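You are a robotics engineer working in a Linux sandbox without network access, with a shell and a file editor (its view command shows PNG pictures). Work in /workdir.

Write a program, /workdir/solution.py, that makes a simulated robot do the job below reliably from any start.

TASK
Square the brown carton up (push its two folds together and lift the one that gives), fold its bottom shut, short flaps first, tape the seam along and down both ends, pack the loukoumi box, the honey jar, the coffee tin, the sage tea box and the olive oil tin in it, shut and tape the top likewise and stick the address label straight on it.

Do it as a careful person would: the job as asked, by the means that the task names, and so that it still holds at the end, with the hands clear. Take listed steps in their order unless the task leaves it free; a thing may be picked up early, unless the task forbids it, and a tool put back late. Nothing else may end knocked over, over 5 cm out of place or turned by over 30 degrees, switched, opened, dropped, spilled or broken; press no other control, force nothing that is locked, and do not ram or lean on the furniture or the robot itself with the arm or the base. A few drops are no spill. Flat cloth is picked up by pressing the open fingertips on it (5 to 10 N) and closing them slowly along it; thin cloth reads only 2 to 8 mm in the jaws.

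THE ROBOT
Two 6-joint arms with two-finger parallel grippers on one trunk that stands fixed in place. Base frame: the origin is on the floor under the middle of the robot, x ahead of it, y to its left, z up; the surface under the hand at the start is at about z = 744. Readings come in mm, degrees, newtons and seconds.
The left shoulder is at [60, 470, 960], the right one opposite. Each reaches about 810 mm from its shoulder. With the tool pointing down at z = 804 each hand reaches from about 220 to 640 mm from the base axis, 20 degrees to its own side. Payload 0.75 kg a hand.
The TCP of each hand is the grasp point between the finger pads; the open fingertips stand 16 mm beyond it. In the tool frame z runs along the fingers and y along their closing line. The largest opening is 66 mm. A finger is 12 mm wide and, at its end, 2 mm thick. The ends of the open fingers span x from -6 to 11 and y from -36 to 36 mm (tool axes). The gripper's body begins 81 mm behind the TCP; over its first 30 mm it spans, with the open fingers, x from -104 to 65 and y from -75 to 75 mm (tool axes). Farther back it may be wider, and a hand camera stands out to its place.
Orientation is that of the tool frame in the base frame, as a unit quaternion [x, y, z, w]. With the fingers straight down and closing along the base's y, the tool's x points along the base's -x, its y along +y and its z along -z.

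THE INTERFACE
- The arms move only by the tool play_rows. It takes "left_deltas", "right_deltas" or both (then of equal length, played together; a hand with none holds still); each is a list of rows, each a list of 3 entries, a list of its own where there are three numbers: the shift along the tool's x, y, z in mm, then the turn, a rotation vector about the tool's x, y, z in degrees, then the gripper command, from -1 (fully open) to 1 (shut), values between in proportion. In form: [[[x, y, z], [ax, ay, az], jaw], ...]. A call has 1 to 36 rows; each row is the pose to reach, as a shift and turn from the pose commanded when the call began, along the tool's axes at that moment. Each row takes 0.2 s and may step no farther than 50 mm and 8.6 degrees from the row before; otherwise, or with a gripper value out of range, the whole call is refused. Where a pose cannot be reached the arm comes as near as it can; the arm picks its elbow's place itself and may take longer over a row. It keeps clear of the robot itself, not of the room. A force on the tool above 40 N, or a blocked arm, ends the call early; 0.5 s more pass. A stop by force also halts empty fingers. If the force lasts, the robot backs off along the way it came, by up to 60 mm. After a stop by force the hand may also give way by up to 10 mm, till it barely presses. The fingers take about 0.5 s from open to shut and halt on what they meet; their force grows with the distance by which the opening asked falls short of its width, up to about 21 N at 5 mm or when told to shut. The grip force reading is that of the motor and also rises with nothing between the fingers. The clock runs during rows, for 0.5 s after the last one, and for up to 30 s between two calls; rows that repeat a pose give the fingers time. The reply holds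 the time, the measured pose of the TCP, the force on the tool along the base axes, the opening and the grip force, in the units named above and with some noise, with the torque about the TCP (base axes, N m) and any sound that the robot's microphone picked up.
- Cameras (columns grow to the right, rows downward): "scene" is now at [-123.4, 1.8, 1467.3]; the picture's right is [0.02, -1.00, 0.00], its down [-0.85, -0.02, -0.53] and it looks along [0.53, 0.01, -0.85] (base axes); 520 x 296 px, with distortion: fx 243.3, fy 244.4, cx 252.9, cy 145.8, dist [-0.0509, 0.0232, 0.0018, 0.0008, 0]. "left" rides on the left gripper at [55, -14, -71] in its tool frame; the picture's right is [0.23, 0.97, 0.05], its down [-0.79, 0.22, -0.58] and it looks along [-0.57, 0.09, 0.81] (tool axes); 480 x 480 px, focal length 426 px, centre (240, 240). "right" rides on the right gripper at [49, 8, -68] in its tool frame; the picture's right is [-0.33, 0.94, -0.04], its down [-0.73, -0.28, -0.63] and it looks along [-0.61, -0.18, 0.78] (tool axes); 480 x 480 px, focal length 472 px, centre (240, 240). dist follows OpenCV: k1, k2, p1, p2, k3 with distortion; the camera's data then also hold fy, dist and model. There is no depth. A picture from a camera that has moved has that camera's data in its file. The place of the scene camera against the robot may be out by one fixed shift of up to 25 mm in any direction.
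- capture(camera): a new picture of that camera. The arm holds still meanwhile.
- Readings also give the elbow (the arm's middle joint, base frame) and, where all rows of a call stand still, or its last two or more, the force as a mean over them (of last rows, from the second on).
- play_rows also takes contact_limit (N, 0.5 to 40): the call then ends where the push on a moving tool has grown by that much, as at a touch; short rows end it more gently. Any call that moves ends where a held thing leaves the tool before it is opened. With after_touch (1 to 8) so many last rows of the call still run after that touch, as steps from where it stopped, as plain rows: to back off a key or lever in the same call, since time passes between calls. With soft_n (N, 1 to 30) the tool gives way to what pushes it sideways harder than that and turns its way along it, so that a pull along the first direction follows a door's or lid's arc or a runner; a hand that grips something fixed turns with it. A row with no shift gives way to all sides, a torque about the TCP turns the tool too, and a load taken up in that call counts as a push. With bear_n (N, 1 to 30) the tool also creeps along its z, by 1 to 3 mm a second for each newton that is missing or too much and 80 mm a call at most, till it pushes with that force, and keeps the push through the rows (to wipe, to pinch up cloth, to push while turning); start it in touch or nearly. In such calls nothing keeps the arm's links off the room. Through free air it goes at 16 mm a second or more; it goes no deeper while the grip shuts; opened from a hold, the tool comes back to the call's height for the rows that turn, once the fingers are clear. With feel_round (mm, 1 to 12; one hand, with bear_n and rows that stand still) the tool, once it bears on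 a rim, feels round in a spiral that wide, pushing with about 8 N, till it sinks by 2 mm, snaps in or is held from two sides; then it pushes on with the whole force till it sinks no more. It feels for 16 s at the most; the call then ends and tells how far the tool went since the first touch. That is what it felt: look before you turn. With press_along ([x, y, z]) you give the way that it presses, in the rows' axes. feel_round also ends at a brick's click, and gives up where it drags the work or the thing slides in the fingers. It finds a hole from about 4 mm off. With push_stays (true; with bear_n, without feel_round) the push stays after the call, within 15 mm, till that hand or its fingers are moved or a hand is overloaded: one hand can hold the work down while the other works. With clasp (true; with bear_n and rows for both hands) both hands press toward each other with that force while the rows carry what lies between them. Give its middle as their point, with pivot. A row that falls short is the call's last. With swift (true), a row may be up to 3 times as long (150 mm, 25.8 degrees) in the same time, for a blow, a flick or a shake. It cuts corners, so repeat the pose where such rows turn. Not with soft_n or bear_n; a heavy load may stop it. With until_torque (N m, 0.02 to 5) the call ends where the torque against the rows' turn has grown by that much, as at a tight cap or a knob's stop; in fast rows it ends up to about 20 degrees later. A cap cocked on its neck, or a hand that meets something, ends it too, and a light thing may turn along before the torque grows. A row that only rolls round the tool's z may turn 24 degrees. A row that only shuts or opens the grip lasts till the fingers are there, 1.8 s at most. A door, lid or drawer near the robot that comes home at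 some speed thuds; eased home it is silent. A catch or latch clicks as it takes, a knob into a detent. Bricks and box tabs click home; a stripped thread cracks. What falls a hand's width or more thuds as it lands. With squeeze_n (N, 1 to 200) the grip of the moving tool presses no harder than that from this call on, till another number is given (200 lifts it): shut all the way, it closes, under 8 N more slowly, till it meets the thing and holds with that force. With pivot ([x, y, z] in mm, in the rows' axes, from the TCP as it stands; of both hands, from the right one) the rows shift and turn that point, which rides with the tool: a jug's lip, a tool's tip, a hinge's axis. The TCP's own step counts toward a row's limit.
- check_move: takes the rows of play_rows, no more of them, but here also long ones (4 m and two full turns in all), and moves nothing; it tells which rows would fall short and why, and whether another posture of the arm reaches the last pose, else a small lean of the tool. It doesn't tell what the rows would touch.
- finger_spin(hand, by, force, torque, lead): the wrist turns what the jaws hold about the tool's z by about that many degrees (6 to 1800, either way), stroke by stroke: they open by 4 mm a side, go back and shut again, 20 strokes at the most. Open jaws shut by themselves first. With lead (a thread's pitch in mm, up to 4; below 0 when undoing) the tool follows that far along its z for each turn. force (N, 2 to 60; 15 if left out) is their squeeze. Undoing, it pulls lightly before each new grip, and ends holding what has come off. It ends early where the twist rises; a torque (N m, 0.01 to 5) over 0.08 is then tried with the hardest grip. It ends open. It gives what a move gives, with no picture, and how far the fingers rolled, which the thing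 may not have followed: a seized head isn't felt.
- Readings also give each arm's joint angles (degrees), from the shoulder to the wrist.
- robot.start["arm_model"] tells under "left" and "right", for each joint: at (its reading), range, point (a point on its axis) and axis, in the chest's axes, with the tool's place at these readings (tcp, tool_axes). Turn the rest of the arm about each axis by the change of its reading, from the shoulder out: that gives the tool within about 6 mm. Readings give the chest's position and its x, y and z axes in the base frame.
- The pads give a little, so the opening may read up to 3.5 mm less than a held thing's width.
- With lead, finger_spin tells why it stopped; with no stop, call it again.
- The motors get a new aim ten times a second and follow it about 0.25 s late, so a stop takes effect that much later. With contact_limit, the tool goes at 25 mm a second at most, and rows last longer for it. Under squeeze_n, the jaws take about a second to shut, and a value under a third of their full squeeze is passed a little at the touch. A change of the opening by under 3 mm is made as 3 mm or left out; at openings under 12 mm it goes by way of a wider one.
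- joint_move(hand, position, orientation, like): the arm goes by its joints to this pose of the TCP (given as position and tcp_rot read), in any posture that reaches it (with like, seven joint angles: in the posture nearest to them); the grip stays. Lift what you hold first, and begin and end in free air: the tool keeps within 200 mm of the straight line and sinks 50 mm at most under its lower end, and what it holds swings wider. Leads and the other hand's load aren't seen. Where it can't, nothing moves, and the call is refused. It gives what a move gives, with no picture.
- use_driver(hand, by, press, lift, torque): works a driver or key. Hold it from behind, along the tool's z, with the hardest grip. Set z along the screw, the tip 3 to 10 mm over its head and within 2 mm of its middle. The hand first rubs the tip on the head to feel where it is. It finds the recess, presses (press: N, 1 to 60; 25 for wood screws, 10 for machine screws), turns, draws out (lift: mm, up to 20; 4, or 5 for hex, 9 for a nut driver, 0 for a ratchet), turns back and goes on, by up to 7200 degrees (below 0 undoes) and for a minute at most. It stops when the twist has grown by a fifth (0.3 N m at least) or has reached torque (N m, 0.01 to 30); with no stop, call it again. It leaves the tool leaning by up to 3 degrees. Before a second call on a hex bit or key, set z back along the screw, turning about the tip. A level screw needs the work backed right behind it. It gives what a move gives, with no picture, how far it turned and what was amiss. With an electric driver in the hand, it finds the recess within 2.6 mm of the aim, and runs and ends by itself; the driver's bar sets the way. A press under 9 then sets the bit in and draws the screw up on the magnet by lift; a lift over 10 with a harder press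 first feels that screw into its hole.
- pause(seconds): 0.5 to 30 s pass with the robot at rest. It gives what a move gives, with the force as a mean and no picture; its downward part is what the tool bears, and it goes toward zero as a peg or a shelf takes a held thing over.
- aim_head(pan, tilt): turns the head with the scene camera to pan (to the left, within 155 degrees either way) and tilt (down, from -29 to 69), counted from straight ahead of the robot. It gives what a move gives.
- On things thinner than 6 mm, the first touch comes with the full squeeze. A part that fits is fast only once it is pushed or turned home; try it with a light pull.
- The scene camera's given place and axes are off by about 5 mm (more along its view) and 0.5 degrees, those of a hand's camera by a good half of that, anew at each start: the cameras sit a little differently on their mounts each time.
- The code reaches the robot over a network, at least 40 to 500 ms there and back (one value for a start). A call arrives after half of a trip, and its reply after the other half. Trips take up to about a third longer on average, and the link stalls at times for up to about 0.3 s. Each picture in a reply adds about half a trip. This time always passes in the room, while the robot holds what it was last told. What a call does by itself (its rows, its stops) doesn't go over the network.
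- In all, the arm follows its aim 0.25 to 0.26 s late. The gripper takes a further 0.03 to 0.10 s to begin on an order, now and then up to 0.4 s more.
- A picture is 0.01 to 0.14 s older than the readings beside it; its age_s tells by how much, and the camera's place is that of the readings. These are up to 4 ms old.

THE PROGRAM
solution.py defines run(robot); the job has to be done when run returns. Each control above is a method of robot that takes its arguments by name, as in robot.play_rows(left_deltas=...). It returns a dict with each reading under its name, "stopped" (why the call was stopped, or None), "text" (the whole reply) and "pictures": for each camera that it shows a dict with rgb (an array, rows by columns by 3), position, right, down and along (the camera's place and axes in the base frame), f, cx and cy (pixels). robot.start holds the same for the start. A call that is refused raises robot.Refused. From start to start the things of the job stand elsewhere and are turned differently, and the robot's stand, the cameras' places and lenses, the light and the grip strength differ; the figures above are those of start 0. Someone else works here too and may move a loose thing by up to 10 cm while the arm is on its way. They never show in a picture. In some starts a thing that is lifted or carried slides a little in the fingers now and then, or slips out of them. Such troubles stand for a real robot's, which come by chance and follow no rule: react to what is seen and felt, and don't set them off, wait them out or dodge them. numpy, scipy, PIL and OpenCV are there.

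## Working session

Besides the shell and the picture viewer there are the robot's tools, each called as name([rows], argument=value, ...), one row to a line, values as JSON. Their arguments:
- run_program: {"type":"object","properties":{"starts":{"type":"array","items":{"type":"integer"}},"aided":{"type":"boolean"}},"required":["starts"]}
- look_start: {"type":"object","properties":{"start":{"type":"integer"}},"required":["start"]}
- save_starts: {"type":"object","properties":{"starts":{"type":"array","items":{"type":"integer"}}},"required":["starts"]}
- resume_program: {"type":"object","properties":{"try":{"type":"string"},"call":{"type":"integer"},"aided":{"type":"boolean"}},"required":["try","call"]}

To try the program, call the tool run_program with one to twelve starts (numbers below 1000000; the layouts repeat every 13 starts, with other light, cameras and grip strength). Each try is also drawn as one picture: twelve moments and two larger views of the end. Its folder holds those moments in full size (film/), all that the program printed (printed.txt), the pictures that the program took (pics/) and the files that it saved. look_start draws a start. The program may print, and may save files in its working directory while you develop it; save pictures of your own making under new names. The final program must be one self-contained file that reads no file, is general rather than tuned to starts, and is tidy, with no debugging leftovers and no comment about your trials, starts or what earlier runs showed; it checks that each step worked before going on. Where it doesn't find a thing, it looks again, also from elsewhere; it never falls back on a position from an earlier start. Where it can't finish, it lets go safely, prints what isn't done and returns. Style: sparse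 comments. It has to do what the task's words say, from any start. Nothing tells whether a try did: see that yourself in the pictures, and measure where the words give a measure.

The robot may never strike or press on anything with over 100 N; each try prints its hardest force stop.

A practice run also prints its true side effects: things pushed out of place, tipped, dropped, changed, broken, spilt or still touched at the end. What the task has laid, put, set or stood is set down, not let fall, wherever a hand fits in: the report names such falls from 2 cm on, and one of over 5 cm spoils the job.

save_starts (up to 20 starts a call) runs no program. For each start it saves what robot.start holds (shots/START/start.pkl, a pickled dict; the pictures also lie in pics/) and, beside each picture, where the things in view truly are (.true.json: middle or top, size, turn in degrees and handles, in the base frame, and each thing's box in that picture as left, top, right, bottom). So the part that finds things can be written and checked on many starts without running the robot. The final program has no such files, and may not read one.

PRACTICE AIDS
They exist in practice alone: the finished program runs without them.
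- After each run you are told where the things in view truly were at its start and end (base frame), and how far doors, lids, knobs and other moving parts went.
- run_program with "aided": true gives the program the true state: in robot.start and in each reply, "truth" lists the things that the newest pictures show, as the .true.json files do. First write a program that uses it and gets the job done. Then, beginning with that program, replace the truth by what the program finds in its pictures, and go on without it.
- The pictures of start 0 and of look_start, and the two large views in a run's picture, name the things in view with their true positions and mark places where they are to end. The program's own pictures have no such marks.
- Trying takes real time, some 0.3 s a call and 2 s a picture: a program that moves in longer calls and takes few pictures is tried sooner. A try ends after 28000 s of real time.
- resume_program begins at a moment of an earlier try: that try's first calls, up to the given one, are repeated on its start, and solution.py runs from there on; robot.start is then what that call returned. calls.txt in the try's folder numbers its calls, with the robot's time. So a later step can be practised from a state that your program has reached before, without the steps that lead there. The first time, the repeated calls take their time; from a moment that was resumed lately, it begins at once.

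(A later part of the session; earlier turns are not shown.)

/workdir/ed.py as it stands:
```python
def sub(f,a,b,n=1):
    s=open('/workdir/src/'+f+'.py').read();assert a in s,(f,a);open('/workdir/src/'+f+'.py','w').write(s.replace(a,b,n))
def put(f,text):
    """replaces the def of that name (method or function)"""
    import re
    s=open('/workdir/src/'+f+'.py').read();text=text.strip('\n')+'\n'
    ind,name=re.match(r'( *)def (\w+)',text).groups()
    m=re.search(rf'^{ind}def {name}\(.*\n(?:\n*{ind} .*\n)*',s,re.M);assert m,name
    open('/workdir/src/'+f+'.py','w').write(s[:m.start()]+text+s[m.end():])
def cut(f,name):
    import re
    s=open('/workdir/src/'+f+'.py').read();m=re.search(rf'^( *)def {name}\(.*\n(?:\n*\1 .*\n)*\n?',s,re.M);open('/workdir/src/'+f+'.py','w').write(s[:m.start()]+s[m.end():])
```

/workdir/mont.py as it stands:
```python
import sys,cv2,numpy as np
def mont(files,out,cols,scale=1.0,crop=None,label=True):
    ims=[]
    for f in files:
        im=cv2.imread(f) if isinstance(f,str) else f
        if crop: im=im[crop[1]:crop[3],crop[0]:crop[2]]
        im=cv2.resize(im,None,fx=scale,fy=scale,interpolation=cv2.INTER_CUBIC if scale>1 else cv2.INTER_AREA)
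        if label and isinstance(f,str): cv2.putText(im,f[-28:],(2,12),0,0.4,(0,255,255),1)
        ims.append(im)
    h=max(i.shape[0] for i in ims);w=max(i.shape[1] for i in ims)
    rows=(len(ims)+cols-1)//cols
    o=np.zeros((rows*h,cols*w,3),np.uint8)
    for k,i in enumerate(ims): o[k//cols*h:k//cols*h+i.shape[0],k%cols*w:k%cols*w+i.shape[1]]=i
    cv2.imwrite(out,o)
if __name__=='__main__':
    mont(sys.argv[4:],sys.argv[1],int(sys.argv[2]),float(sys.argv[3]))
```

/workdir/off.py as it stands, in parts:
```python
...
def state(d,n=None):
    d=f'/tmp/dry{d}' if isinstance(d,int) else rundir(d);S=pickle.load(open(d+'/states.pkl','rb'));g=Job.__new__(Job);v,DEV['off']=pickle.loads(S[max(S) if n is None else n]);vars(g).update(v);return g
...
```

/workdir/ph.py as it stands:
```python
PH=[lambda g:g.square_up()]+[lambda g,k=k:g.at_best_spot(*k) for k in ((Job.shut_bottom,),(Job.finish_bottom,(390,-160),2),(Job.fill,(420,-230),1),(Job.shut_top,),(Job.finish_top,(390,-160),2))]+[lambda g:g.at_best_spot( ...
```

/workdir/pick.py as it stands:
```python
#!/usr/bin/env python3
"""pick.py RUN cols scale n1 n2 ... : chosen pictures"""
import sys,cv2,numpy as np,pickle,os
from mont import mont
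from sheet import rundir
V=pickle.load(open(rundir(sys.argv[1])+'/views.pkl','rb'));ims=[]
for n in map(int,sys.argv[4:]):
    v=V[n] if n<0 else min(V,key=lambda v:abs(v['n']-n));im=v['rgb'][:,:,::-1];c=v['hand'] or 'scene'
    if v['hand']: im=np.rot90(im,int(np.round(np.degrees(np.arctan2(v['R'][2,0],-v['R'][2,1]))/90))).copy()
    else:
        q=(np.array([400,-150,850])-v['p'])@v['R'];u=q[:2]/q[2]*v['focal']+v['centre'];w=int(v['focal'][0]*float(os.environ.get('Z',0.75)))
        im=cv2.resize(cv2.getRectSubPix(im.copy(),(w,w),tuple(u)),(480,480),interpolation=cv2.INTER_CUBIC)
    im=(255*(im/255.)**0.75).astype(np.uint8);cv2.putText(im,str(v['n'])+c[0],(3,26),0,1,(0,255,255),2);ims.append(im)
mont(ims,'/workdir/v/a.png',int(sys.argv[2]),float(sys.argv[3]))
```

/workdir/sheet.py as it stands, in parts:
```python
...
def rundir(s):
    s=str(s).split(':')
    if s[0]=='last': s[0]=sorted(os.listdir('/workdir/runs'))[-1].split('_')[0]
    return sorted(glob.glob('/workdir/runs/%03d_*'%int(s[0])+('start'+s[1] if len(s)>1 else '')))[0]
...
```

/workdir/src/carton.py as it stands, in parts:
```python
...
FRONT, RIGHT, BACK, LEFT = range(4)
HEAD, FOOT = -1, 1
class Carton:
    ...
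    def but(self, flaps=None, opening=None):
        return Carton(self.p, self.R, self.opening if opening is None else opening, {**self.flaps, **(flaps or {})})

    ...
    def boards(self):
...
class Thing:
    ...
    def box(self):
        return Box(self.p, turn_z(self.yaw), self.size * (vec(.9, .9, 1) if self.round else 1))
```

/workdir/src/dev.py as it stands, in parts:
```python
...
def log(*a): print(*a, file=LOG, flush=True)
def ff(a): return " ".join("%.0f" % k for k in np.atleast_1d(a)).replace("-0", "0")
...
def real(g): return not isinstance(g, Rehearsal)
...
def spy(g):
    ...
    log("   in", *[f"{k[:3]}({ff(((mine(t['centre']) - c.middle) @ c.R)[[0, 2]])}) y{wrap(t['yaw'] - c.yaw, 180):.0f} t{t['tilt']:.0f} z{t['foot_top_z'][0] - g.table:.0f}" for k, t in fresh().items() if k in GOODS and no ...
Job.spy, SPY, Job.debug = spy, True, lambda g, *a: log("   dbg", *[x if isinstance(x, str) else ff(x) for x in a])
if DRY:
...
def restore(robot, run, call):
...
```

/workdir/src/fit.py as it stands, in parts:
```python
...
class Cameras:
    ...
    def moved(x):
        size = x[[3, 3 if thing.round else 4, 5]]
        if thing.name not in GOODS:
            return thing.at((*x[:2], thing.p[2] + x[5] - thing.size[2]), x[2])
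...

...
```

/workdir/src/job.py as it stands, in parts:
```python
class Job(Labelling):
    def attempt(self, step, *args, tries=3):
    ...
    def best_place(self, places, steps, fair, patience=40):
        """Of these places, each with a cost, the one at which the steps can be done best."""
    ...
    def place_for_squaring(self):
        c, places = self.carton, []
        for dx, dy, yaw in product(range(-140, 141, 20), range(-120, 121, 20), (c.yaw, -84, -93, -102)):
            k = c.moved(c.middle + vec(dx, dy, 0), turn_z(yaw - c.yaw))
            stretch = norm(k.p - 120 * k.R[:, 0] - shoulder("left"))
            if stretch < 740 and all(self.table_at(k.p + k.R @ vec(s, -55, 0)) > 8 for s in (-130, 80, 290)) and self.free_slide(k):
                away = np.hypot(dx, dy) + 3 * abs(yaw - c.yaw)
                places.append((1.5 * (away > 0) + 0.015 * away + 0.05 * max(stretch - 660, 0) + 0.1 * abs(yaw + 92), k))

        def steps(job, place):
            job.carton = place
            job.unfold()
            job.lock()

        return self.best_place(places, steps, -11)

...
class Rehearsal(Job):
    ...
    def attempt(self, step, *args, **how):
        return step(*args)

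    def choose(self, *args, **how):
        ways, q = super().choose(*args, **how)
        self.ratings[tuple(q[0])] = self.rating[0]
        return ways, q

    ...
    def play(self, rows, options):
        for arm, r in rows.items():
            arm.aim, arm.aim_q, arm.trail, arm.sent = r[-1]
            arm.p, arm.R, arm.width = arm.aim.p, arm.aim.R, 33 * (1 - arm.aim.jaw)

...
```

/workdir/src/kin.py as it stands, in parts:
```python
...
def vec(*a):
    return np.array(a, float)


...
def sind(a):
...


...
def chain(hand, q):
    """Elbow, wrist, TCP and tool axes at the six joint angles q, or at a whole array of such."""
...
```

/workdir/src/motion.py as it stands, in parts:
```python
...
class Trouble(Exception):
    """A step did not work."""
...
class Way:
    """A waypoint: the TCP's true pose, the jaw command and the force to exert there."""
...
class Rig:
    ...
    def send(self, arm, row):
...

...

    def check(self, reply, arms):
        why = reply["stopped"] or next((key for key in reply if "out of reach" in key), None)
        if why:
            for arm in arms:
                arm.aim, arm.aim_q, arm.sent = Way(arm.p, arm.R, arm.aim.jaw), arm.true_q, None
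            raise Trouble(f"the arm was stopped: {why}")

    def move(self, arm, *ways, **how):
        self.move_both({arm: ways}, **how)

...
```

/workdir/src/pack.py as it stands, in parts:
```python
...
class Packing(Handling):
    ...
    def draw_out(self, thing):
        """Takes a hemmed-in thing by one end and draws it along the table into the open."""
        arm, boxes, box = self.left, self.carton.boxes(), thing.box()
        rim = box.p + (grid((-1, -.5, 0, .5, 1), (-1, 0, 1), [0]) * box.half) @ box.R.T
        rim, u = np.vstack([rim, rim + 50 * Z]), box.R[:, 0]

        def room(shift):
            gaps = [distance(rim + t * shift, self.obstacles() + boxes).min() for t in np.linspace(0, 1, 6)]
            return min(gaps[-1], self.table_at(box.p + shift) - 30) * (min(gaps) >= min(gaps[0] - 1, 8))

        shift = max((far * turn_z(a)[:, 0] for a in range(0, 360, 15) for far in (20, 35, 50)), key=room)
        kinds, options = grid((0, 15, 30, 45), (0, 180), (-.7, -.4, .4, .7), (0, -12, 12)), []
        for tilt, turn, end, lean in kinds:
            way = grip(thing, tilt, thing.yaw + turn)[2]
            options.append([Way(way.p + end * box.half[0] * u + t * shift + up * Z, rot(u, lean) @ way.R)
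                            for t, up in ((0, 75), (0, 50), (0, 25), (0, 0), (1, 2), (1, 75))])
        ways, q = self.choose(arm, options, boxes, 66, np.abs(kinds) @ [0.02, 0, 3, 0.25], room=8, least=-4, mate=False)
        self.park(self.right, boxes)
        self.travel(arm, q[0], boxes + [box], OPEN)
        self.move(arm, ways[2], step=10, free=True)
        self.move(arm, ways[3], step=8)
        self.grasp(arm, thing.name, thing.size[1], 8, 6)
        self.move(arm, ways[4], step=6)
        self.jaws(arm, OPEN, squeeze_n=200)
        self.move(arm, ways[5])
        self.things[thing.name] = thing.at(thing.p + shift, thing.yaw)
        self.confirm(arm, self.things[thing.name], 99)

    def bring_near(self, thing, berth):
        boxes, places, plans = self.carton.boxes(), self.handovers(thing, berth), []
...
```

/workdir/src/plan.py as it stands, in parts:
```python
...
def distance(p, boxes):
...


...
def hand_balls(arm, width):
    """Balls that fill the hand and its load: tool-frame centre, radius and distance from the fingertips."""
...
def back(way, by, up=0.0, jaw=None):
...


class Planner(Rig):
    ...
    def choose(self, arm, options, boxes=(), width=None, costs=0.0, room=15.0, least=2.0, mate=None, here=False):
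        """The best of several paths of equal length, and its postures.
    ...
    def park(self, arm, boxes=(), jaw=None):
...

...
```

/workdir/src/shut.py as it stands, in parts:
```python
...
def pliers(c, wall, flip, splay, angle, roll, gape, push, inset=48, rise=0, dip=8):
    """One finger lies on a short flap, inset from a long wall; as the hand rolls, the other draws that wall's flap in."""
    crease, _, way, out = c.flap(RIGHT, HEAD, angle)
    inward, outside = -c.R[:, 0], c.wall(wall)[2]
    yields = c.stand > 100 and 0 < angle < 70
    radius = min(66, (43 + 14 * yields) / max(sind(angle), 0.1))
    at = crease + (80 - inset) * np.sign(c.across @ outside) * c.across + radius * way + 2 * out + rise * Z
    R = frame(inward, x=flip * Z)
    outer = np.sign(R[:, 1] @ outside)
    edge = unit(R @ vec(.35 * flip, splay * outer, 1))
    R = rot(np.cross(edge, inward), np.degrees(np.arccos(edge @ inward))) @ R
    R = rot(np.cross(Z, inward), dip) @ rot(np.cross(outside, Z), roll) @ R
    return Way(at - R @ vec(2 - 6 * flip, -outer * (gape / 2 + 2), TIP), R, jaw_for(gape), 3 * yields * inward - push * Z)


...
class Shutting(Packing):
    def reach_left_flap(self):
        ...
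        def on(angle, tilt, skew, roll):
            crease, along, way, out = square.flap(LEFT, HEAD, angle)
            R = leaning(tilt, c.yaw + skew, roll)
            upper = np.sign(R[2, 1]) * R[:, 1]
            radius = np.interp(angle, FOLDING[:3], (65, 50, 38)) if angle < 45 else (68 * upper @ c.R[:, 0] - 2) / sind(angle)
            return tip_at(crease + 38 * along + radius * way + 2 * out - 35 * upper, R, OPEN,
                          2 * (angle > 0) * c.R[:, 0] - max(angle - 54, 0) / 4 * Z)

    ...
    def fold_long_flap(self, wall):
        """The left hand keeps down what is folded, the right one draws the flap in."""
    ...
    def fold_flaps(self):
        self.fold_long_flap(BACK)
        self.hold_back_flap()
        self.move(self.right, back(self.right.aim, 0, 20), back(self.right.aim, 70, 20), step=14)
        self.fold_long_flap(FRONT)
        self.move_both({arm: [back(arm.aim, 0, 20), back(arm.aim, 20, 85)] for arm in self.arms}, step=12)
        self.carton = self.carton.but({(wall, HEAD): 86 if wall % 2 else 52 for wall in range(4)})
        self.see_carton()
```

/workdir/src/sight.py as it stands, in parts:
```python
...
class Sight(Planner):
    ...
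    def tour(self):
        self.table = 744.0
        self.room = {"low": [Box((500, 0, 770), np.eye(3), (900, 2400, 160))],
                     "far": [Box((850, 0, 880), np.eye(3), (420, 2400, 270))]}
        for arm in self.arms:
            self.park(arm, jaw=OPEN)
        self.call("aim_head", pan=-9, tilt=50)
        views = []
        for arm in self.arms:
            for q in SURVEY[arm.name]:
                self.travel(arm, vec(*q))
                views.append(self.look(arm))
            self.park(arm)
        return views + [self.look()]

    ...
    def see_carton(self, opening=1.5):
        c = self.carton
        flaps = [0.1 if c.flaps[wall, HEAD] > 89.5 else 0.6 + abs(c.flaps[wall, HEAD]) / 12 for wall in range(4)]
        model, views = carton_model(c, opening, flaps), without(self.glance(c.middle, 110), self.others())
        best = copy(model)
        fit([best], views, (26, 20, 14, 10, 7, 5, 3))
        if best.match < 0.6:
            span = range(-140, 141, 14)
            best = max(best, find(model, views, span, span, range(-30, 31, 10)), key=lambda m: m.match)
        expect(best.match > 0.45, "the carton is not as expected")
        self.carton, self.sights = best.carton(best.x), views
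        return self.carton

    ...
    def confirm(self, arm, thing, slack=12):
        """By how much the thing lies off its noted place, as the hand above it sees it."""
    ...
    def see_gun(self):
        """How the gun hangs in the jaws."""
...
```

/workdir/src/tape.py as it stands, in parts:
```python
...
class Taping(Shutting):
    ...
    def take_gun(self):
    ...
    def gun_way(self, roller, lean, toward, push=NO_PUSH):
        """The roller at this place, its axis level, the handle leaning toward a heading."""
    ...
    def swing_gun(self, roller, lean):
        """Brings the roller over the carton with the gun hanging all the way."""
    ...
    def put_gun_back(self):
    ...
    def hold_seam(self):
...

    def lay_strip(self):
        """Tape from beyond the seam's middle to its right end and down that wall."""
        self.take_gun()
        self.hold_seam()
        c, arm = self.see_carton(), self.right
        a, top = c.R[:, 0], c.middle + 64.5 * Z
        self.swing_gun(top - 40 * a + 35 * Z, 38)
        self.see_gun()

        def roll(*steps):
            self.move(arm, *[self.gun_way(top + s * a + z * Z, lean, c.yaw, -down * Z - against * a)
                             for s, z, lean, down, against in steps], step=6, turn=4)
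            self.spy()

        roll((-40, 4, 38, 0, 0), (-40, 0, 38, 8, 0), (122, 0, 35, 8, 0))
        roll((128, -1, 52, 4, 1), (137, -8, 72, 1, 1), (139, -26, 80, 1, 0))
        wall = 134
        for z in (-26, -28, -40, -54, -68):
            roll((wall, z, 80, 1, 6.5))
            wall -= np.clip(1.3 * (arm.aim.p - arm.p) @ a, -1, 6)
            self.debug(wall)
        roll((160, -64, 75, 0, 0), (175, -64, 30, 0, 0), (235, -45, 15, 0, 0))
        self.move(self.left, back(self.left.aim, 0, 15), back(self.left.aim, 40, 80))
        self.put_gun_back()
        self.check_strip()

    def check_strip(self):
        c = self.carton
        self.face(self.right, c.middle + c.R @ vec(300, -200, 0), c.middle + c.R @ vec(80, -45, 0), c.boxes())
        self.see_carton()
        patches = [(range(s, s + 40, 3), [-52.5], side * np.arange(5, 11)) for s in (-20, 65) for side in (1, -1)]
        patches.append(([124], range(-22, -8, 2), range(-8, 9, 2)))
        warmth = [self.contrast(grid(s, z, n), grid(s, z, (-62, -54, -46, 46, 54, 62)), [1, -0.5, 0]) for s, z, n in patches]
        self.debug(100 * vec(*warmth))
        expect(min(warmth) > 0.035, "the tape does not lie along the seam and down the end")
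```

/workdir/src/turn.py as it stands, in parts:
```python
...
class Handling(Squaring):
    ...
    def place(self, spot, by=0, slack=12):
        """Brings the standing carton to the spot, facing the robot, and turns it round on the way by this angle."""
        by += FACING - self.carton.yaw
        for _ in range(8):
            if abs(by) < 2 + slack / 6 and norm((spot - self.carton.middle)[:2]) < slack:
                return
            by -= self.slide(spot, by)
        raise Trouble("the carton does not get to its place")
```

View /workdir/runs/090_start2/film.png

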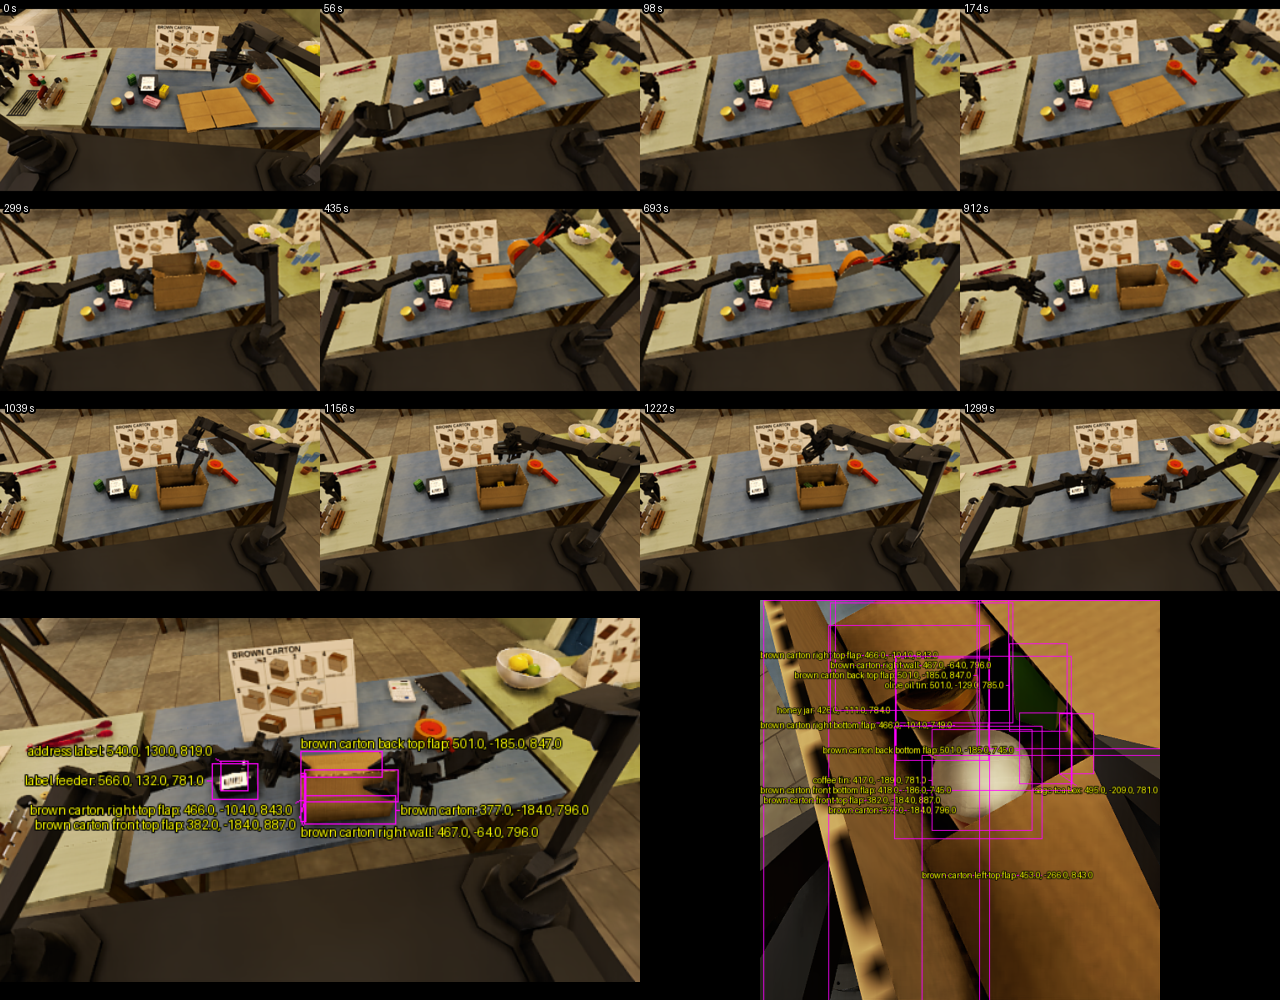

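```bash
cd /workdir && ./lg 090 | sed -n '/^== 422/,/fold_flaps/p' | grep -v dbg | cut -c1-170; ./lg 089:2 | sed -n '/fold_flaps/,/lay_strip/p' | tail -22| cut -c1-150
```

```text
== 422 at_best_spot 934s
== 422 shut_top 465 -175 778 938s
== 422 slide 465 -175 778 1 938s
 chose l 60 of 72 score -2.1 gap 26.7 tilt 68 toward -45 [64 35 103 37 -31 -25]
423 l p [379 -91 879] e [2.9 -0.2 6.4] [-0.4 -0.5 -0.1] q [65 41 90 49 -24 -35] F [-3 8 4] w 65.8
 chose r 40 of 72 score -4.1 gap 20.1 tilt 40 toward 113 [3 44 64 37 88 -117]
424 r p [547 -371 892] e [-0.3 4.8 4.7] [0.1 -0.5 0.2] q [-1 44 65 33 92 -122] F [1 0 2] w 65.8
425 l p [373 -39 872] e [1.6 0.7 -0.6] [0.1 0 0.2] q [63 35 103 39 -28 -24] F [5 -8 -8] w 65.8
425 r p [544 -321 891] e [-2.8 0.9 3 ] [0.3 0.1 -0.1] q [5 44 65 34 89 -118] F [2 1 -6] w 65.8
426 pic scene
427 pic left
428 pic right
 C 428 (467 -176 800) y-93 t0 o92 H[0 0 0 3] 0.72/521 err (-1 0 0) y-0.2 o-0 H[-2 0 0 3]
== 428 fold_flaps 958s
122 r p [464 -273 957] e [-3.3 1.1 4.6] [1.3 1.8 -1.8] q [13 8 111 47 49 101] F [-1 -1 13] w 63.5
123 r p [470 -273 951] e [3.3 5.1 15.1] [3 0.6 -2.7] q [15 6 117 52 37 77] F [6 2 25] w 65.5
124 pic scene
 spy 124 (493 -201 878) y-85 t0 o88 H[90 nan 90 90] tips -81 -54 26 | 61 -61 -23 F 5 -4 14 | 6 2 25
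125 l p [493 -94 1032] e [-2.4 -0.5 -0.2] [0.4 0.2 -0.1] q [44 45 47 50 41 -145] F [7 -6 -5] w 0.0
125 r p [459 -292 1033] e [-0.4 -2.1 -2.8] [0.2 0.4 -0.2] q [13 -3 109 36 50 92] F [2 1 -5] w 66.0
126 pic scene
127 pic left
128 pic right
 C 128 (487 -207 879) y-81 t0 o88 H[48 90 52 86] 0.74/547 err (-1 1 0) y-0.7 o1 H[-1 1 -1 -3]
== 128 slide 465 -175 778 -11 320s
 chose l 8 of 12 score -1.8 gap 41.3 tilt 55 toward -94 [36 39 67 58 55 -85]
129 l p [460 -31 957] e [-1.5 2.4 -1.9] [0.2 0.3 0.1] q [41 37 72 59 42 -75] F [-1 1 3] w 65.8
 chose r 7 of 12 score -1.3 gap 15.3 tilt 40 toward 86 [-1 11 104 43 69 75]
130 r p [514 -380 968] e [1.1 -1.2 1.2] [0.2 -0.6 -0.3] q [-3 26 81 36 85 69] F [-10 0 -1] w 66.0
131 l p [471 1 959] e [-1.9 0.7 0.1] [-0 0.2 0 ] q [35 39 68 60 57 -84] F [1 -1 -7] w 65.8
131 r p [456 -348 965] e [-1.1 0.2 -1.2] [0.3 0.5 0.2] q [0 12 104 40 71 74] F [2 1 -6] w 66.0
132 pic scene
133 pic left
134 pic right
 C 134 (468 -175 879) y-93 t0 o89 H[45 90 56 89] 0.76/493 err (1 1 0) y-1.3 o2 H[-3 1 3 0]
== 134 lay_strip 335s
```

```bash
cd /workdir && sed -n '80,120p' off.py; cat > t6.py <<'E'
from off import *
g=state('090',428);c=g.carton
rec={r['n']:r for r in pickle.load(open(rundir('090')+'/rec.pkl','rb'))}
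t=c.moved(vec(466,-186,800)).but({(w,HEAD):90 for w in (1,2,3)})
B=t.boards()
def show(p,R,w):
    b=hand_balls(g.right,w);cs=p+b[:,:3]@R.T
    tips=[(p+R@vec(2,s*(w/2+2),16)-t.middle)@t.R for s in (1,-1)]
    out=[]
    for k in [(FRONT,HEAD),(RIGHT,HEAD),(BACK,HEAD),RIGHT,FRONT]:
        d=distance(cs,[B[k]])-b[:,3];i=d.argmin();out.append(f"{k}:{d[i]:.0f}@{ff(b[i,:3])}")
    print('tips',ff(tips[0]),'|',ff(tips[1]),*out)
for n in (444,445,446):
    _,_,p,R=chain('right',rec[n]['right']['true_q']);show(p+g.right.trim[6:9],R,66)
wall=FRONT
angles = np.linspace(65, 98, 6)
press = [(f, 10, 66, 12 * max(0, k - 2) / 3, 48, 0, min(8 + 0.3 * (98 - f), 29)) for k, f in enumerate(angles)]
fold = [(98, *s) for s in ((50, 66, 14), (85, 66, 14))]
for s in press+fold:
    w=pliers(c,wall,1,.4,*s);show(w.p,w.R,66)
print(rec[446]['r']['stopped'],[np.round(r[0]) for r in rec[446]['kw']['right_deltas'][:9]])
for n in range(429,447): print(n,rec.get(n,{}).get('f'),end=';')
E
python3 t6.py
```

```text
    WHY.clear()
    try: f();return 'ok'
    except Trouble as e: return ' / '.join(ff2(max([w for w in WHY if w[0]==h],key=lambda w:w[2])) for h in 'lr' if any(w[0]==h for w in WHY)) or str(e)
def ff2(w): return ' '.join(map(str,w))
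def state(d,n=None):
    d=f'/tmp/dry{d}' if isinstance(d,int) else rundir(d);S=pickle.load(open(d+'/states.pkl','rb'));g=Job.__new__(Job);v,DEV['off']=pickle.loads(S[max(S) if n is None else n]);vars(g).update(v);return g
def seen(run,n=10**6):
    S=[s for s in pickle.load(open(rundir(run)+'/seen.pkl','rb')) if s[1]<n][-1]
    g=Job.__new__(Job);d,DEV['off']=pickle.loads(S[2]);vars(g).update(d);return g
tips 100 -99 -45 | 74 -98 -110 (0, -1):23@7 -34 15 (1, -1):45@-3 34 15 (2, -1):63@-3 34 15 1:51@-3 34 15 0:51@-3 -34 15
tips 68 -72 -33 | 43 -72 -99 (0, -1):1@10 13 -86 (1, -1):19@-3 34 15 (2, -1):39@-3 34 15 1:36@-10 43 -20 0:23@-3 -34 15
tips 58 -85 -20 | 32 -83 -85 (0, -1):-1@7 -34 15 (1, -1):31@-3 34 15 (2, -1):35@-3 34 15 1:41@-15 49 -45 0:28@-3 -34 15
tips 67 -73 -32 | 41 -73 -97 (0, -1):1@10 13 -86 (1, -1):20@-3 34 15 (2, -1):38@-3 34 15 1:37@-10 43 -20 0:22@-3 -34 15
tips 67 -68 -32 | 41 -68 -97 (0, -1):-2@10 13 -86 (1, -1):15@-3 34 15 (2, -1):36@-3 34 15 1:30@-13 46 -32 0:18@-3 -34 15
tips 67 -63 -32 | 41 -64 -97 (0, -1):0@10 13 -86 (1, -1):9@-3 34 15 (2, -1):34@-3 34 15 1:24@-13 46 -32 0:16@-3 -34 15
tips 67 -58 -32 | 41 -60 -97 (0, -1):2@10 13 -86 (1, -1):4@-3 34 15 (2, -1):33@7 34 15 1:17@-13 46 -32 0:14@-3 -34 15
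tips 67 -53 -32 | 41 -56 -97 (0, -1):3@40 14 -86 (1, -1):-1@-3 34 15 (2, -1):32@7 34 15 1:10@-13 46 -32 0:13@-3 -34 15
tips 67 -48 -32 | 41 -52 -97 (0, -1):3@40 14 -86 (1, -1):-3@-6 38 0 (2, -1):31@9 36 8 1:4@-13 46 -32 0:12@7 -34 15
tips 67 -46 -29 | 36 -89 -74 (0, -1):-4@-8 -40 -9 (1, -1):-3@-6 38 0 (2, -1):15@14 43 -20 1:6@-13 46 -32 0:35@-3 -34 15
tips 68 -43 -28 | 34 -103 -37 (0, -1):33@-13 -46 -32 (1, -1):-3@-6 38 0 (2, -1):-4@17 46 -32 1:3@-13 46 -32 0:46@-13 46 -32
stopped in row 7 (right hand): the force on the tool passed its limit at 40 N (the readings are from after the stop); the commanded pose is now the measured one [array([-5., -1.,  3.]), array([-9., -2.,  6.]), array([-13.,  -2.,   7.]), array([-16.,  -3.,   9.]), array([-20.,  -4.,  11.]), array([-24.,  -5.,  13.]), array([-28.,  -6.,  15.]), array([-32.,  -7.,  17.])]
429 play_rows;430 play_rows;431 play_rows;432 play_rows;433 play_rows;434 None;435 play_rows;436 joint_move;437 play_rows;438 None;439 play_rows;440 play_rows;441 joint_move;442 play_rows;443 play_rows;444 play_rows;445 play_rows;446 play_rows;
```

```bash
cd /workdir && python3 - <<'E'
from ed import *
put('motion','''
    def check(self, reply, arms):
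        why = reply["stopped"] or next((key for key in reply if "out of reach" in key), None)
        if why:
            self.left.sent = self.right.sent = None
            for arm in arms:
                arm.aim, arm.aim_q = Way(arm.p, arm.R, arm.aim.jaw), arm.true_q
            raise Trouble(f"the arm was {why.split(';')[0]}")
''')
sub('motion','''                for arm, r in rows.items():
                    self.send(arm, r[end - 1])
''','''                for arm in self.arms:
                    if arm.sent:
                        self.send(arm, rows[arm][end - 1] if arm in rows else (arm.aim, arm.aim_q, arm.trail, arm.sent))
''')
sub('shut','radius = min(66, (43 + 14 * yields) / max(sind(angle), 0.1))','radius = min(66, (43 - 5 * (wall == FRONT) + 14 * yields) / max(sind(angle), 0.1))')
sub('shut','yields = c.stand > 100 and 0 < angle < 70','yields = c.stand > 100 and wall == BACK and 0 < angle < 70')
sub('shut','''        c = self.carton
        square = c.but(opening=90)''','''        c = self.carton
        square, loose = c.but(opening=90), c.stand > 100''')
sub('shut','''else (68 * upper @ c.R[:, 0] - 2) / sind(angle)''','''else (68 * upper @ c.R[:, 0] - 8 + 6 * loose) / sind(angle)''')
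sub('shut','2 * (angle > 0) * c.R[:, 0]','2 * (loose and angle > 0) * c.R[:, 0]')
sub('shut','''step=14)
        self.fold_long_flap(FRONT)''','''step=14)
        self.see_carton()
        self.fold_long_flap(FRONT)''')
sub('pack','''        self.confirm(arm, self.things[thing.name], 99)
''','''        self.confirm(arm, self.things[thing.name], 99)
        self.park(arm, boxes + [self.things[thing.name].box()])
''')
sub('dev','lambda g, *a: log("   dbg"','lambda g, *a: real(g) and log("   dbg"')
E
cat > e2.py <<'E'
def main(robot):
    g=restore(robot,'090_start2',428)
    g.fold_flaps();g.attempt(g.lay_strip)
    for f in PH[5:]: f(g)
    return g
E
./mk e2.py && python3 dry.py 2; grep -c . runs/090_start2/calls.txt; head -3 runs/090_start2/calls.txt
```

```text
2 == 537 end 37s
446
1 1.4 s joint_move
2 4.0 s play_rows
3 5.2 s joint_move
```

resume_program(try="runs/090_start2", call=428, aided=true)

```text
start 2: the program ran to its end; ended at 1567 s after 121 calls; force stops 0; side effects: none; picture: runs/091_start2/film.png
truly, at the start (base frame, mm): loukoumi box middle [449.0, 97.0, 759.0], turned 67.0 degrees; brown carton inside top [385.0, -204.0, 827.0], turned -77.0 degrees; honey jar middle [397.0, 288.0, 777.0], turned 61.0 degrees; coffee tin middle [449.0, 226.0, 778.0], turned 116.0 degrees; sage tea box middle [521.0, 31.0, 776.0], turned -22.0 degrees; olive oil tin middle [603.0, 247.0, 778.0], turned -44.0 degrees; address label middle [540.0, 130.0, 819.0], turned -85.0 degrees; wind shield middle [426.0, 755.0, 789.0], turned 6.0 degrees; notched rail middle [434.0, 735.0, 775.0], turned 4.0 degrees; notched rail middle [437.0, 700.0, 775.0], turned 4.0 degrees; slotted rack middle [429.0, 721.0, 753.0], turned 6.0 degrees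; brown carton left bottom flap middle [334.0, -175.0, 752.0], turned to 0.0 degrees (shut 90.0, open 0.0); brown carton front bottom flap middle [339.0, -215.0, 745.0], turned to 0.0 degrees (shut 90.0, open 0.0); brown carton left wall middle [419.0, -154.0, 752.0], turned to 2.0 degrees (shut 90.0, open 0.0); brown carton back bottom flap middle [377.0, -370.0, 755.0], turned to 0.0 degrees (shut 90.0, open 0.0); brown carton left top flap middle [504.0, -134.0, 752.0], turned to 0.0 degrees (shut 90.0, open 0.0)
truly, at the end (base frame, mm): brown carton middle [553.0, -136.0, 796.0], turned -102.0 degrees; address label middle [540.0, 130.0, 819.0], turned -85.0 degrees; brown carton right top flap middle [455.0, -202.0, 843.0], turned to 89.9 degrees (shut 90.0, open 0.0); brown carton left top flap middle [490.0, -43.0, 843.0], turned to 89.9 degrees (shut 90.0, open 0.0); brown carton right wall middle [448.0, -242.0, 796.0], turned to 87.6 degrees (shut 90.0, open 0.0); brown carton front top flap middle [514.0, -128.0, 846.0], turned to 90.2 degrees (shut 90.0, open 0.0); brown carton back top flap middle [432.0, -118.0, 847.0], turned to 90.2 degrees (shut 90.0, open 0.0); brown carton left wall middle [497.0, -3.0, 796.0], turned to 87.6 degrees (shut 90.0, open 0.0); brown carton back wall middle [392.0, -109.0, 796.0], turned to 92.4 degrees (shut 90.0, open 0.0); label feeder middle [566.0, 132.0, 781.0], turned -85.0 degrees; red tape gun middle [641.0, -559.0, 773.0], turned 18.0 degrees; leaflet middle [863.0, -92.0, 876.0], turned -87.0 degrees
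truly, parts that move: brown carton left bottom flap turns from 90 (shut) to 0 (open) degrees: 0 at the start, 0 to 89.7 on the way, 89.7 at the end; brown carton front bottom flap turns from 90 (shut) to 0 (open) degrees: 0 at the start, 0 to 90 on the way, 90 at the end; brown carton left wall turns from 90 (shut) to 0 (open) degrees: 2 at the start, 2 to 87.6 on the way, 87.6 at the end; brown carton back bottom flap turns from 90 (shut) to 0 (open) degrees: 0 at the start, 0 to 90 on the way, 90 at the end; brown carton left top flap turns from 90 (shut) to 0 (open) degrees: 0 at the start, 0 to 99.9 on the way, 89.9 at the end; brown carton front top flap turns from 90 (shut) to 0 (open) degrees: 1.2 at the start, 0.2 to 90.3 on the way, 90.2 at the end; brown carton back top flap turns from 90 (shut) to 0 (open) degrees: 0.2 at the start, 0.2 to 90.3 on the way, 90.2 at the end; brown carton right top flap turns from 90 (shut) to 0 (open) degrees: 0 at the start, 0 to 105.6 on the way, 89.9 at the end
```

```bash
cd /workdir; ./lc 091 | grep -v -e 'spy.*lean [78]' | cut -c1-130; ./lg 091 | tail -1
```

```text
== 428 fold_flaps 147s
 spy 434 (470 -176 800) y-92 t0 o92 H[0 99 0 87] tips -117 -30 -30 | 63 -44 59 F -6 12 21 | 2 0 14
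 spy 437 (469 -176 800) y-93 t0 o92 H[0 90 90 106] tips -118 -19 -30 | 62 -59 -4 F 2 1 12 | -10 -4 26
 C 444 (470 -176 800) y-93 t0 o94 H[-1 90 90 90] 0.87/343 err (1 1 0) y-0.2 o1 H[-1 0 0 0]
 spy 448 (469 -177 800) y-93 t0 o92 H[0 100 90 90] tips -87 -54 35 | 71 -44 -65 F -6 7 18 | -2 -1 15
 spy 451 (474 -177 800) y-91 t0 o92 H[90 90 90 90] tips -87 -53 35 | 57 -60 -3 F -3 3 17 | -8 -6 29
 C 455 (472 -176 800) y-90 t0 o92 H[47 78 51 84] 0.88/514 err (-1 1 0) y0.2 o0 H[-2 -11 -2 -5]
== 455 lay_strip 243s
 T 456 red tape gun 648 -554 777 0.86/39 err -1 2 0 tilt 0
 G 464 -2 -36 235 0.54/163 true -1 -38 239
 C 468 (473 -176 800) y-91 t0 o93 H[90 90 90 90] 0.92/321 err (-1 1 0) y-0.4 o1 H[0 0 0 0]
 G 471 -2 -36 236 0.44/176 true 1 -36 237
472 !! rip, rip, rip, rip, rip
 spy 473 (473 -177 800) y-91 t0 o92 H[90 90 90 90] roller s 111 z 1 o -4 lean 38 F 3 -2 15 | -7 2 -3
477 !! rip
 dbg 135
 dbg 136
 dbg 134
483 !! rip
 dbg 134
485 !! snap, rip
 dbg 134
488 !! snap
 spy 489 (473 -177 800) y-91 t0 o92 H[90 90 90 90] roller s 250 z -50 o -1 lean 11 F 2 -1 15 | 2 0 -9
 T 495 red tape gun 648 -554 777 0.80/95 err -1 5 0 tilt 0
 C 499 (472 -176 800) y-91 t0 o93 H[90 90 90 90] 0.87/580 err (-1 1 0) y-0.3 o0 H[0 0 0 0]
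 dbg 46 41 49 48 24
== 499 finish_top 465 -125 778 429s
== 499 slide 465 -125 778 179 429s
 C 505 (470 -128 800) y-81 t0 o92 H[90 90 90 90] 0.89/597 err (-1 1 0) y-0.3 o-0 H[0 0 0 0]
== 505 slide 465 -125 778 169 457s
 C 511 (467 -121 800) y-51 t0 o93 H[90 90 90 90] 0.87/563 err (-1 1 0) y-0.3 o0 H[0 0 0 0]
== 511 slide 465 -125 778 139 475s
 C 517 (466 -122 800) y-23 t0 o93 H[90 90 90 90] 0.78/539 err (-1 1 0) y0.2 o0 H[0 0 0 0]
== 517 slide 465 -125 778 111 494s
 C 523 (466 -124 800) y-14 t0 o93 H[90 90 90 90] 0.88/517 err (-1 1 0) y-0.0 o0 H[0 0 0 0]
== 523 slide 465 -125 778 102 508s
 C 529 (467 -124 800) y-5 t0 o92 H[90 90 90 90] 0.86/491 err (-1 1 0) y0.2 o0 H[0 0 0 0]
== 529 slide 465 -125 778 93 523s
 C 535 (469 -126 800) y-165 t0 o93 H[90 90 90 90] 0.87/543 err (0 1 0) y-0.0 o0 H[0 0 0 0]
== 535 slide 465 -125 778 73 544s
 C 542 (465 -124 800) y-142 t0 o93 H[90 90 90 90] 0.93/531 err (-1 1 0) y-0.0 o1 H[0 0 0 0]
== 542 slide 465 -125 778 50 564s
 C 549 (479 -122 800) y-102 t0 o94 H[90 90 90 90] 0.89/514 err (0 2 0) y-0.4 o1 H[0 0 0 0]
549 TROUBLE finish_top the carton does not get to its place
FAIL finish_top > place <run_path>.Trouble: the carton does not get to its place
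FAIL finish_top > place <run_path>.Trouble: the carton does not get to its place
```

```bash
cd /workdir && ./lg 091 | sed -n '/spy 473/,/spy 489/p' | grep -v pic | cut -c1-130; python3 pick.py 091 2 1 499 549
```

```text
 spy 473 (473 -177 800) y-91 t0 o92 H[90 90 90 90] roller s 111 z 1 o -4 lean 38 F 3 -2 15 | -7 2 -3
474 r p [456 -538 925] e [-0.6 -0.1 -0.5] [-0.2 -0.3 0.1] q [-33 39 90 56 106 -49] F [-9 4 -0] w 21.8
475 r p [456 -541 915] e [-0.6 -0.2 0 ] [-0.2 -0.4 0.1] q [-33 42 90 57 107 -50] F [-9 6 -0] w 21.8
 spy 476 (473 -177 800) y-91 t0 o92 H[90 90 90 90] roller s 138 z -28 o -4 lean 79 F 4 -2 16 | -9 6 0
477 !! rip
477 r p [457 -538 915] e [0.3 -1.9 0.5] [0.2 -0.6 0.2] q [-33 42 90 57 107 -51] F [8 -11 -9] w 22.0
 spy 478 (473 -177 800) y-91 t0 o92 H[90 90 90 90] roller s 137 z -34 o -3 lean 78 F 3 -2 15 | 8 -11 -9
 dbg 135
479 r p [457 -538 915] e [0.4 -0.4 2.5] [0.2 -1.1 0.2] q [-33 42 90 58 107 -51] F [-1 -4 -1] w 22.0
 spy 480 (473 -177 800) y-91 t0 o92 H[90 90 90 90] roller s 136 z -34 o -3 lean 78 F 2 -1 16 | -1 -4 -1
 dbg 136
481 r p [457 -537 903] e [-0.2 0.9 2.7] [0.6 -0.7 0.2] q [-33 43 90 57 107 -52] F [-7 -2 0] w 22.0
 spy 482 (473 -177 800) y-91 t0 o92 H[90 90 90 90] roller s 136 z -46 o -1 lean 78 F 2 -2 15 | -7 -2 0
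 dbg 134
483 !! rip
483 r p [456 -536 890] e [-0.4 0.3 2.9] [0.3 -0.7 0.1] q [-33 45 90 57 106 -54] F [-6 -2 0] w 22.0
 spy 484 (473 -177 800) y-91 t0 o92 H[90 90 90 90] roller s 137 z -62 o -1 lean 77 F 3 -1 15 | -6 -2 0
 dbg 134
485 !! snap, rip
485 r p [456 -536 875] e [-1.2 0.4 2.5] [0.4 -0.5 -0.1] q [-33 47 90 57 105 -55] F [-6 -1 1] w 22.2
 spy 486 (473 -177 800) y-91 t0 o92 H[90 90 90 90] roller s 137 z -79 o -2 lean 76 F 3 -2 16 | -6 -1 1
 dbg 134
487 r p [460 -438 1031] e [1.6 0.7 -2.9] [0.6 0.3 -0.4] q [-6 8 90 22 86 -10] F [3 1 -9] w 22.2
488 !! snap
488 r p [459 -438 1054] e [0.8 -0.4 -2.5] [0.3 0.1 -0.4] q [-2 7 85 12 89 -3] F [2 0 -9] w 22.2
 spy 489 (473 -177 800) y-91 t0 o92 H[90 90 90 90] roller s 250 z -50 o -1 lean 11 F 2 -1 15 | 2 0 -9
```

View /workdir/v/a.png

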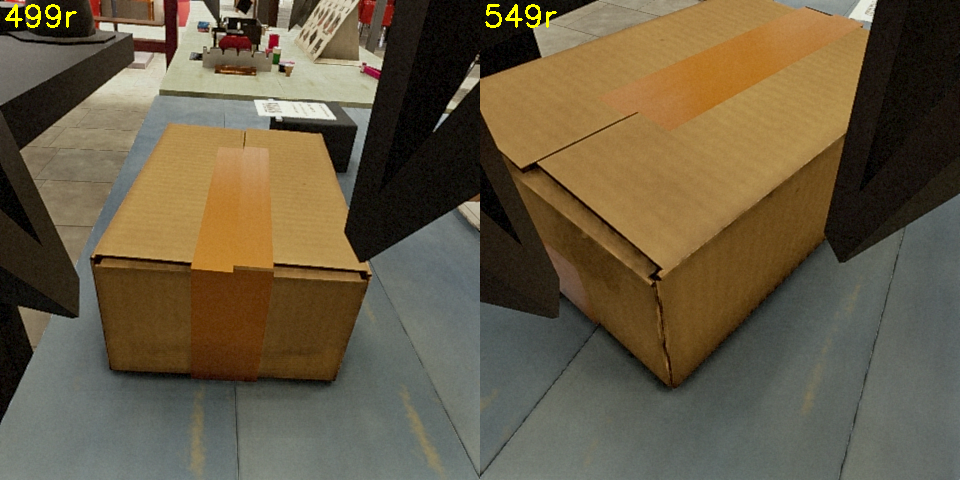

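```bash
cd /workdir && python3 - <<'E'
from ed import *
put('tape','''
    def lay_strip(self):
        """Tape from beyond the seam's middle to its right end and down that wall."""
        self.take_gun()
        self.hold_seam()
        c, arm = self.see_carton(), self.right
        a, top = c.R[:, 0], c.middle + 64.5 * Z
        self.swing_gun(top - 40 * a + 35 * Z, 38)
        self.see_gun()

        def way(s, z, lean, down=0, against=0):
            return self.gun_way(top + s * a + z * Z, lean, c.yaw, -down * Z - against * a)

        def roll(*steps):
            self.move(arm, *[way(*step) for step in steps], step=6, turn=4)

        roll((-40, 4, 38), (-40, 0, 38, 8), (122, 0, 35, 8))
        self.spy()
        leans = vec(88, 85, 82, 79)
        options = [[way(128, -1, 52), way(120, -26, lean), way(120, -64, lean)] for lean in leans]
        ways, _ = self.choose(arm, options, costs=88 - leans, mate=False, here=True)
        lean, wall = leans[options.index(ways)], 134
        roll((128, -1, 52, 4, 1), (137, -8, 74, 1, 1), (139, -26, lean, 1))
        for z in (-26, -28, -40, -52, -64):
            roll((wall, z, lean, 1, 6.5))
            wall -= np.clip(1.3 * (arm.aim.p - arm.p) @ a, -1, 6)
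        self.debug(lean, wall)
        self.spy()
        roll((160, -62, lean - 5), (175, -62, 30), (235, -45, 15))
        self.move(self.left, back(self.left.aim, 0, 15), back(self.left.aim, 40, 80))
        self.put_gun_back()
        self.check_strip()
''')
sub('tape','range(-22, -8, 2)','range(-33, -20, 2)')
sub('job','''        self.ratings[tuple(q[0])] = self.rating[0]
''','''        self.ratings[tuple(q[0])] = self.rating[0] - 1.5
        self.merit += how.get("here", False) * self.rating[0]
''')
sub('job','return self.best_place(places, steps, -11)','return self.best_place(places, steps, -15.5)')
sub('turn','for _ in range(8):\n            if abs(by)','for _ in range(9 + int(self.leeway)):\n            if abs(by)')
E
cat t4.py; cat par
```

```text
from off import *
import time
def standing(g,x,y,yaw,foot=0):
    c=Carton((0,0,0),rot(turn_z(yaw)[:,0],-90)@turn_z(yaw),86).but({(w,FOOT):foot for w in range(4)});return c.moved(vec(x,y,g.table+c.stand))
T={}
def rate(g,c,k,f):
    r=Rehearsal(g,c);t=time.time()
    try: f(r);o='%.0f'%-r.merit
    except Trouble as e: o='--'
    T[k]=max(T.get(k,0),round(time.time()-t,1));return k+o
def spot(g):
    best=[]
    for x,y in product(range(340,541,10),range(-100,-281,-10)):
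        p=vec(x,y,g.table+30);best.append((0.05*norm(p[:2]-[390,-160])+0.3*max(175-distance(p,sum(g.room.values(),[])),0)+0.15*max(145-g.table_at(p),0),x,y))
    return min(best)[1:]
if __name__=='__main__':
  for s in map(int,sys.argv[1:]):
    g=job(s);t=time.time();k=g.place_for_squaring();T['sq']=max(T.get('sq',0),time.time()-t);o=f'{s} sq({ff((k.middle-g.carton.middle)[:2])} {k.yaw-g.carton.yaw:.0f}) {g.rating[0]:.0f}' if k else f'{s} NONE'
    x,y=spot(g);yaw=-92;c=standing(g,x,y,yaw);r=Rehearsal(g,k);r.unfold();r.lock();shut=c.but({(w,HEAD):90 for w in range(4)});top=standing(g,x,y,yaw,90)
    half={(w,HEAD):86 if w%2 else 52 for w in range(4)};ts=top.but({(w,HEAD):90 for w in range(4)})
    print(o,(x,y),rate(g,r.carton,'up',lambda r:r.stand_up(c.middle,yaw)),rate(g,r.carton,'+fo',lambda r:(r.stand_up(c.middle,yaw),r.hold_square(),r.let_go_of_flap(),r.fold_flaps())),
      rate(g,c.but(half),'ta',Job.lay_strip),rate(g,shut,'ov',Job.lay_over),rate(g,shut,'+up',lambda r:(r.lay_over(),r.park(r.left),r.stand_up(c.middle,yaw))),
      rate(g,top,'|fo',Job.fold_flaps),rate(g,top.but(half),'ta',Job.lay_strip),rate(g,ts,'la',lambda r:([r.room.pop(k) for k in GOODS],r.lay_label(r.take_label()))),flush=True)
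  print(T)
#!/bin/bash
export OMP_NUM_THREADS=1 OPENBLAS_NUM_THREADS=1; python3 $1 0 1 2 3 4 5 6 > /tmp/a.txt 2>&1 & python3 $1 7 8 9 10 11 12 > /tmp/b.txt 2>&1; wait; cat /tmp/a.txt /tmp/b.txt
```

```bash
cd /workdir && sed -i 's/(390,-160),2)/(390,-160),4)/g' ph.py && cat > e2.py <<'E'
def main(robot):
    g=restore(robot,'091_start2',499)
    for f in PH[5:]: f(g)
    return g
E
./mk e2.py && python3 dry.py 2 && grep -e slide -e dbg /tmp/dry2/log.txt
```

```text
2 == 568 end 40s
== 499 slide 465 -175 778 179 30s
== 504 slide 465 -175 778 169 31s
== 509 slide 465 -175 778 139 33s
== 512 slide 465 -175 778 99 34s
== 517 slide 465 -175 778 89 35s
== 521 slide 465 -175 778 40 36s
   dbg 88 104
== 549 slide 465 -150 778 0 39s
```

resume_program(try="runs/091_start2", call=499, aided=true)

```text
start 2: the program ran to its end; ended at 1759 s after 109 calls; force stops 0; side effects: none; picture: runs/092_start2/film.png
truly, at the start (base frame, mm): loukoumi box middle [449.0, 97.0, 759.0], turned 67.0 degrees; brown carton inside top [385.0, -204.0, 827.0], turned -77.0 degrees; honey jar middle [397.0, 288.0, 777.0], turned 61.0 degrees; coffee tin middle [449.0, 226.0, 778.0], turned 116.0 degrees; sage tea box middle [521.0, 31.0, 776.0], turned -22.0 degrees; olive oil tin middle [603.0, 247.0, 778.0], turned -44.0 degrees; address label middle [540.0, 130.0, 819.0], turned -85.0 degrees; wind shield middle [426.0, 755.0, 789.0], turned 6.0 degrees; notched rail middle [434.0, 735.0, 775.0], turned 4.0 degrees; notched rail middle [437.0, 700.0, 775.0], turned 4.0 degrees; slotted rack middle [429.0, 721.0, 753.0], turned 6.0 degrees; brown carton left bottom flap middle [334.0, -175.0, 752.0], turned to 0.0 degrees (shut 90.0, open 0.0); brown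 carton front bottom flap middle [339.0, -215.0, 745.0], turned to 0.0 degrees (shut 90.0, open 0.0); brown carton left wall middle [419.0, -154.0, 752.0], turned to 2.0 degrees (shut 90.0, open 0.0); brown carton back bottom flap middle [377.0, -370.0, 755.0], turned to 0.0 degrees (shut 90.0, open 0.0); brown carton left top flap middle [504.0, -134.0, 752.0], turned to 0.0 degrees (shut 90.0, open 0.0)
truly, at the end (base frame, mm): brown carton middle [543.0, -176.0, 796.0], turned -94.0 degrees; address label middle [428.0, -169.0, 848.0], turned 176.0 degrees; brown carton back top flap middle [420.0, -174.0, 846.0], turned to 90.3 degrees (shut 90.0, open 0.0); brown carton front top flap middle [502.0, -173.0, 846.0], turned to 90.2 degrees (shut 90.0, open 0.0); brown carton left top flap middle [469.0, -92.0, 843.0], turned to 90.0 degrees (shut 90.0, open 0.0); brown carton back wall middle [379.0, -171.0, 796.0], turned to 92.4 degrees (shut 90.0, open 0.0); brown carton right wall middle [453.0, -295.0, 796.0], turned to 87.6 degrees (shut 90.0, open 0.0); brown carton left wall middle [470.0, -52.0, 796.0], turned to 87.6 degrees (shut 90.0, open 0.0); label feeder middle [566.0, 132.0, 781.0], turned -85.0 degrees; red tape gun middle [641.0, -559.0, 773.0], turned 17.0 degrees
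truly, parts that move: brown carton left bottom flap turns from 90 (shut) to 0 (open) degrees: 0 at the start, 0 to 89.7 on the way, 89.7 at the end; brown carton front bottom flap turns from 90 (shut) to 0 (open) degrees: 0 at the start, 0 to 90 on the way, 90 at the end; brown carton left wall turns from 90 (shut) to 0 (open) degrees: 2 at the start, 2 to 87.6 on the way, 87.6 at the end; brown carton back bottom flap turns from 90 (shut) to 0 (open) degrees: 0 at the start, 0 to 0 on the way, 0 at the end; brown carton left top flap turns from 90 (shut) to 0 (open) degrees: 0 at the start, 0 to 99.9 on the way, 90 at the end; brown carton right top flap turns from 90 (shut) to 0 (open) degrees: 0 at the start, 0 to 105.6 on the way, 90 at the end; brown carton right wall turns from 90 (shut) to 0 (open) degrees: 87.6 at the start, 87.6 to 87.6 on the way, 87.6 at the end; brown carton front top flap turns from 90 (shut) to 0 (open) degrees: 1.2 at the start, 0.2 to 90.3 on the way, 90.2 at the end
```

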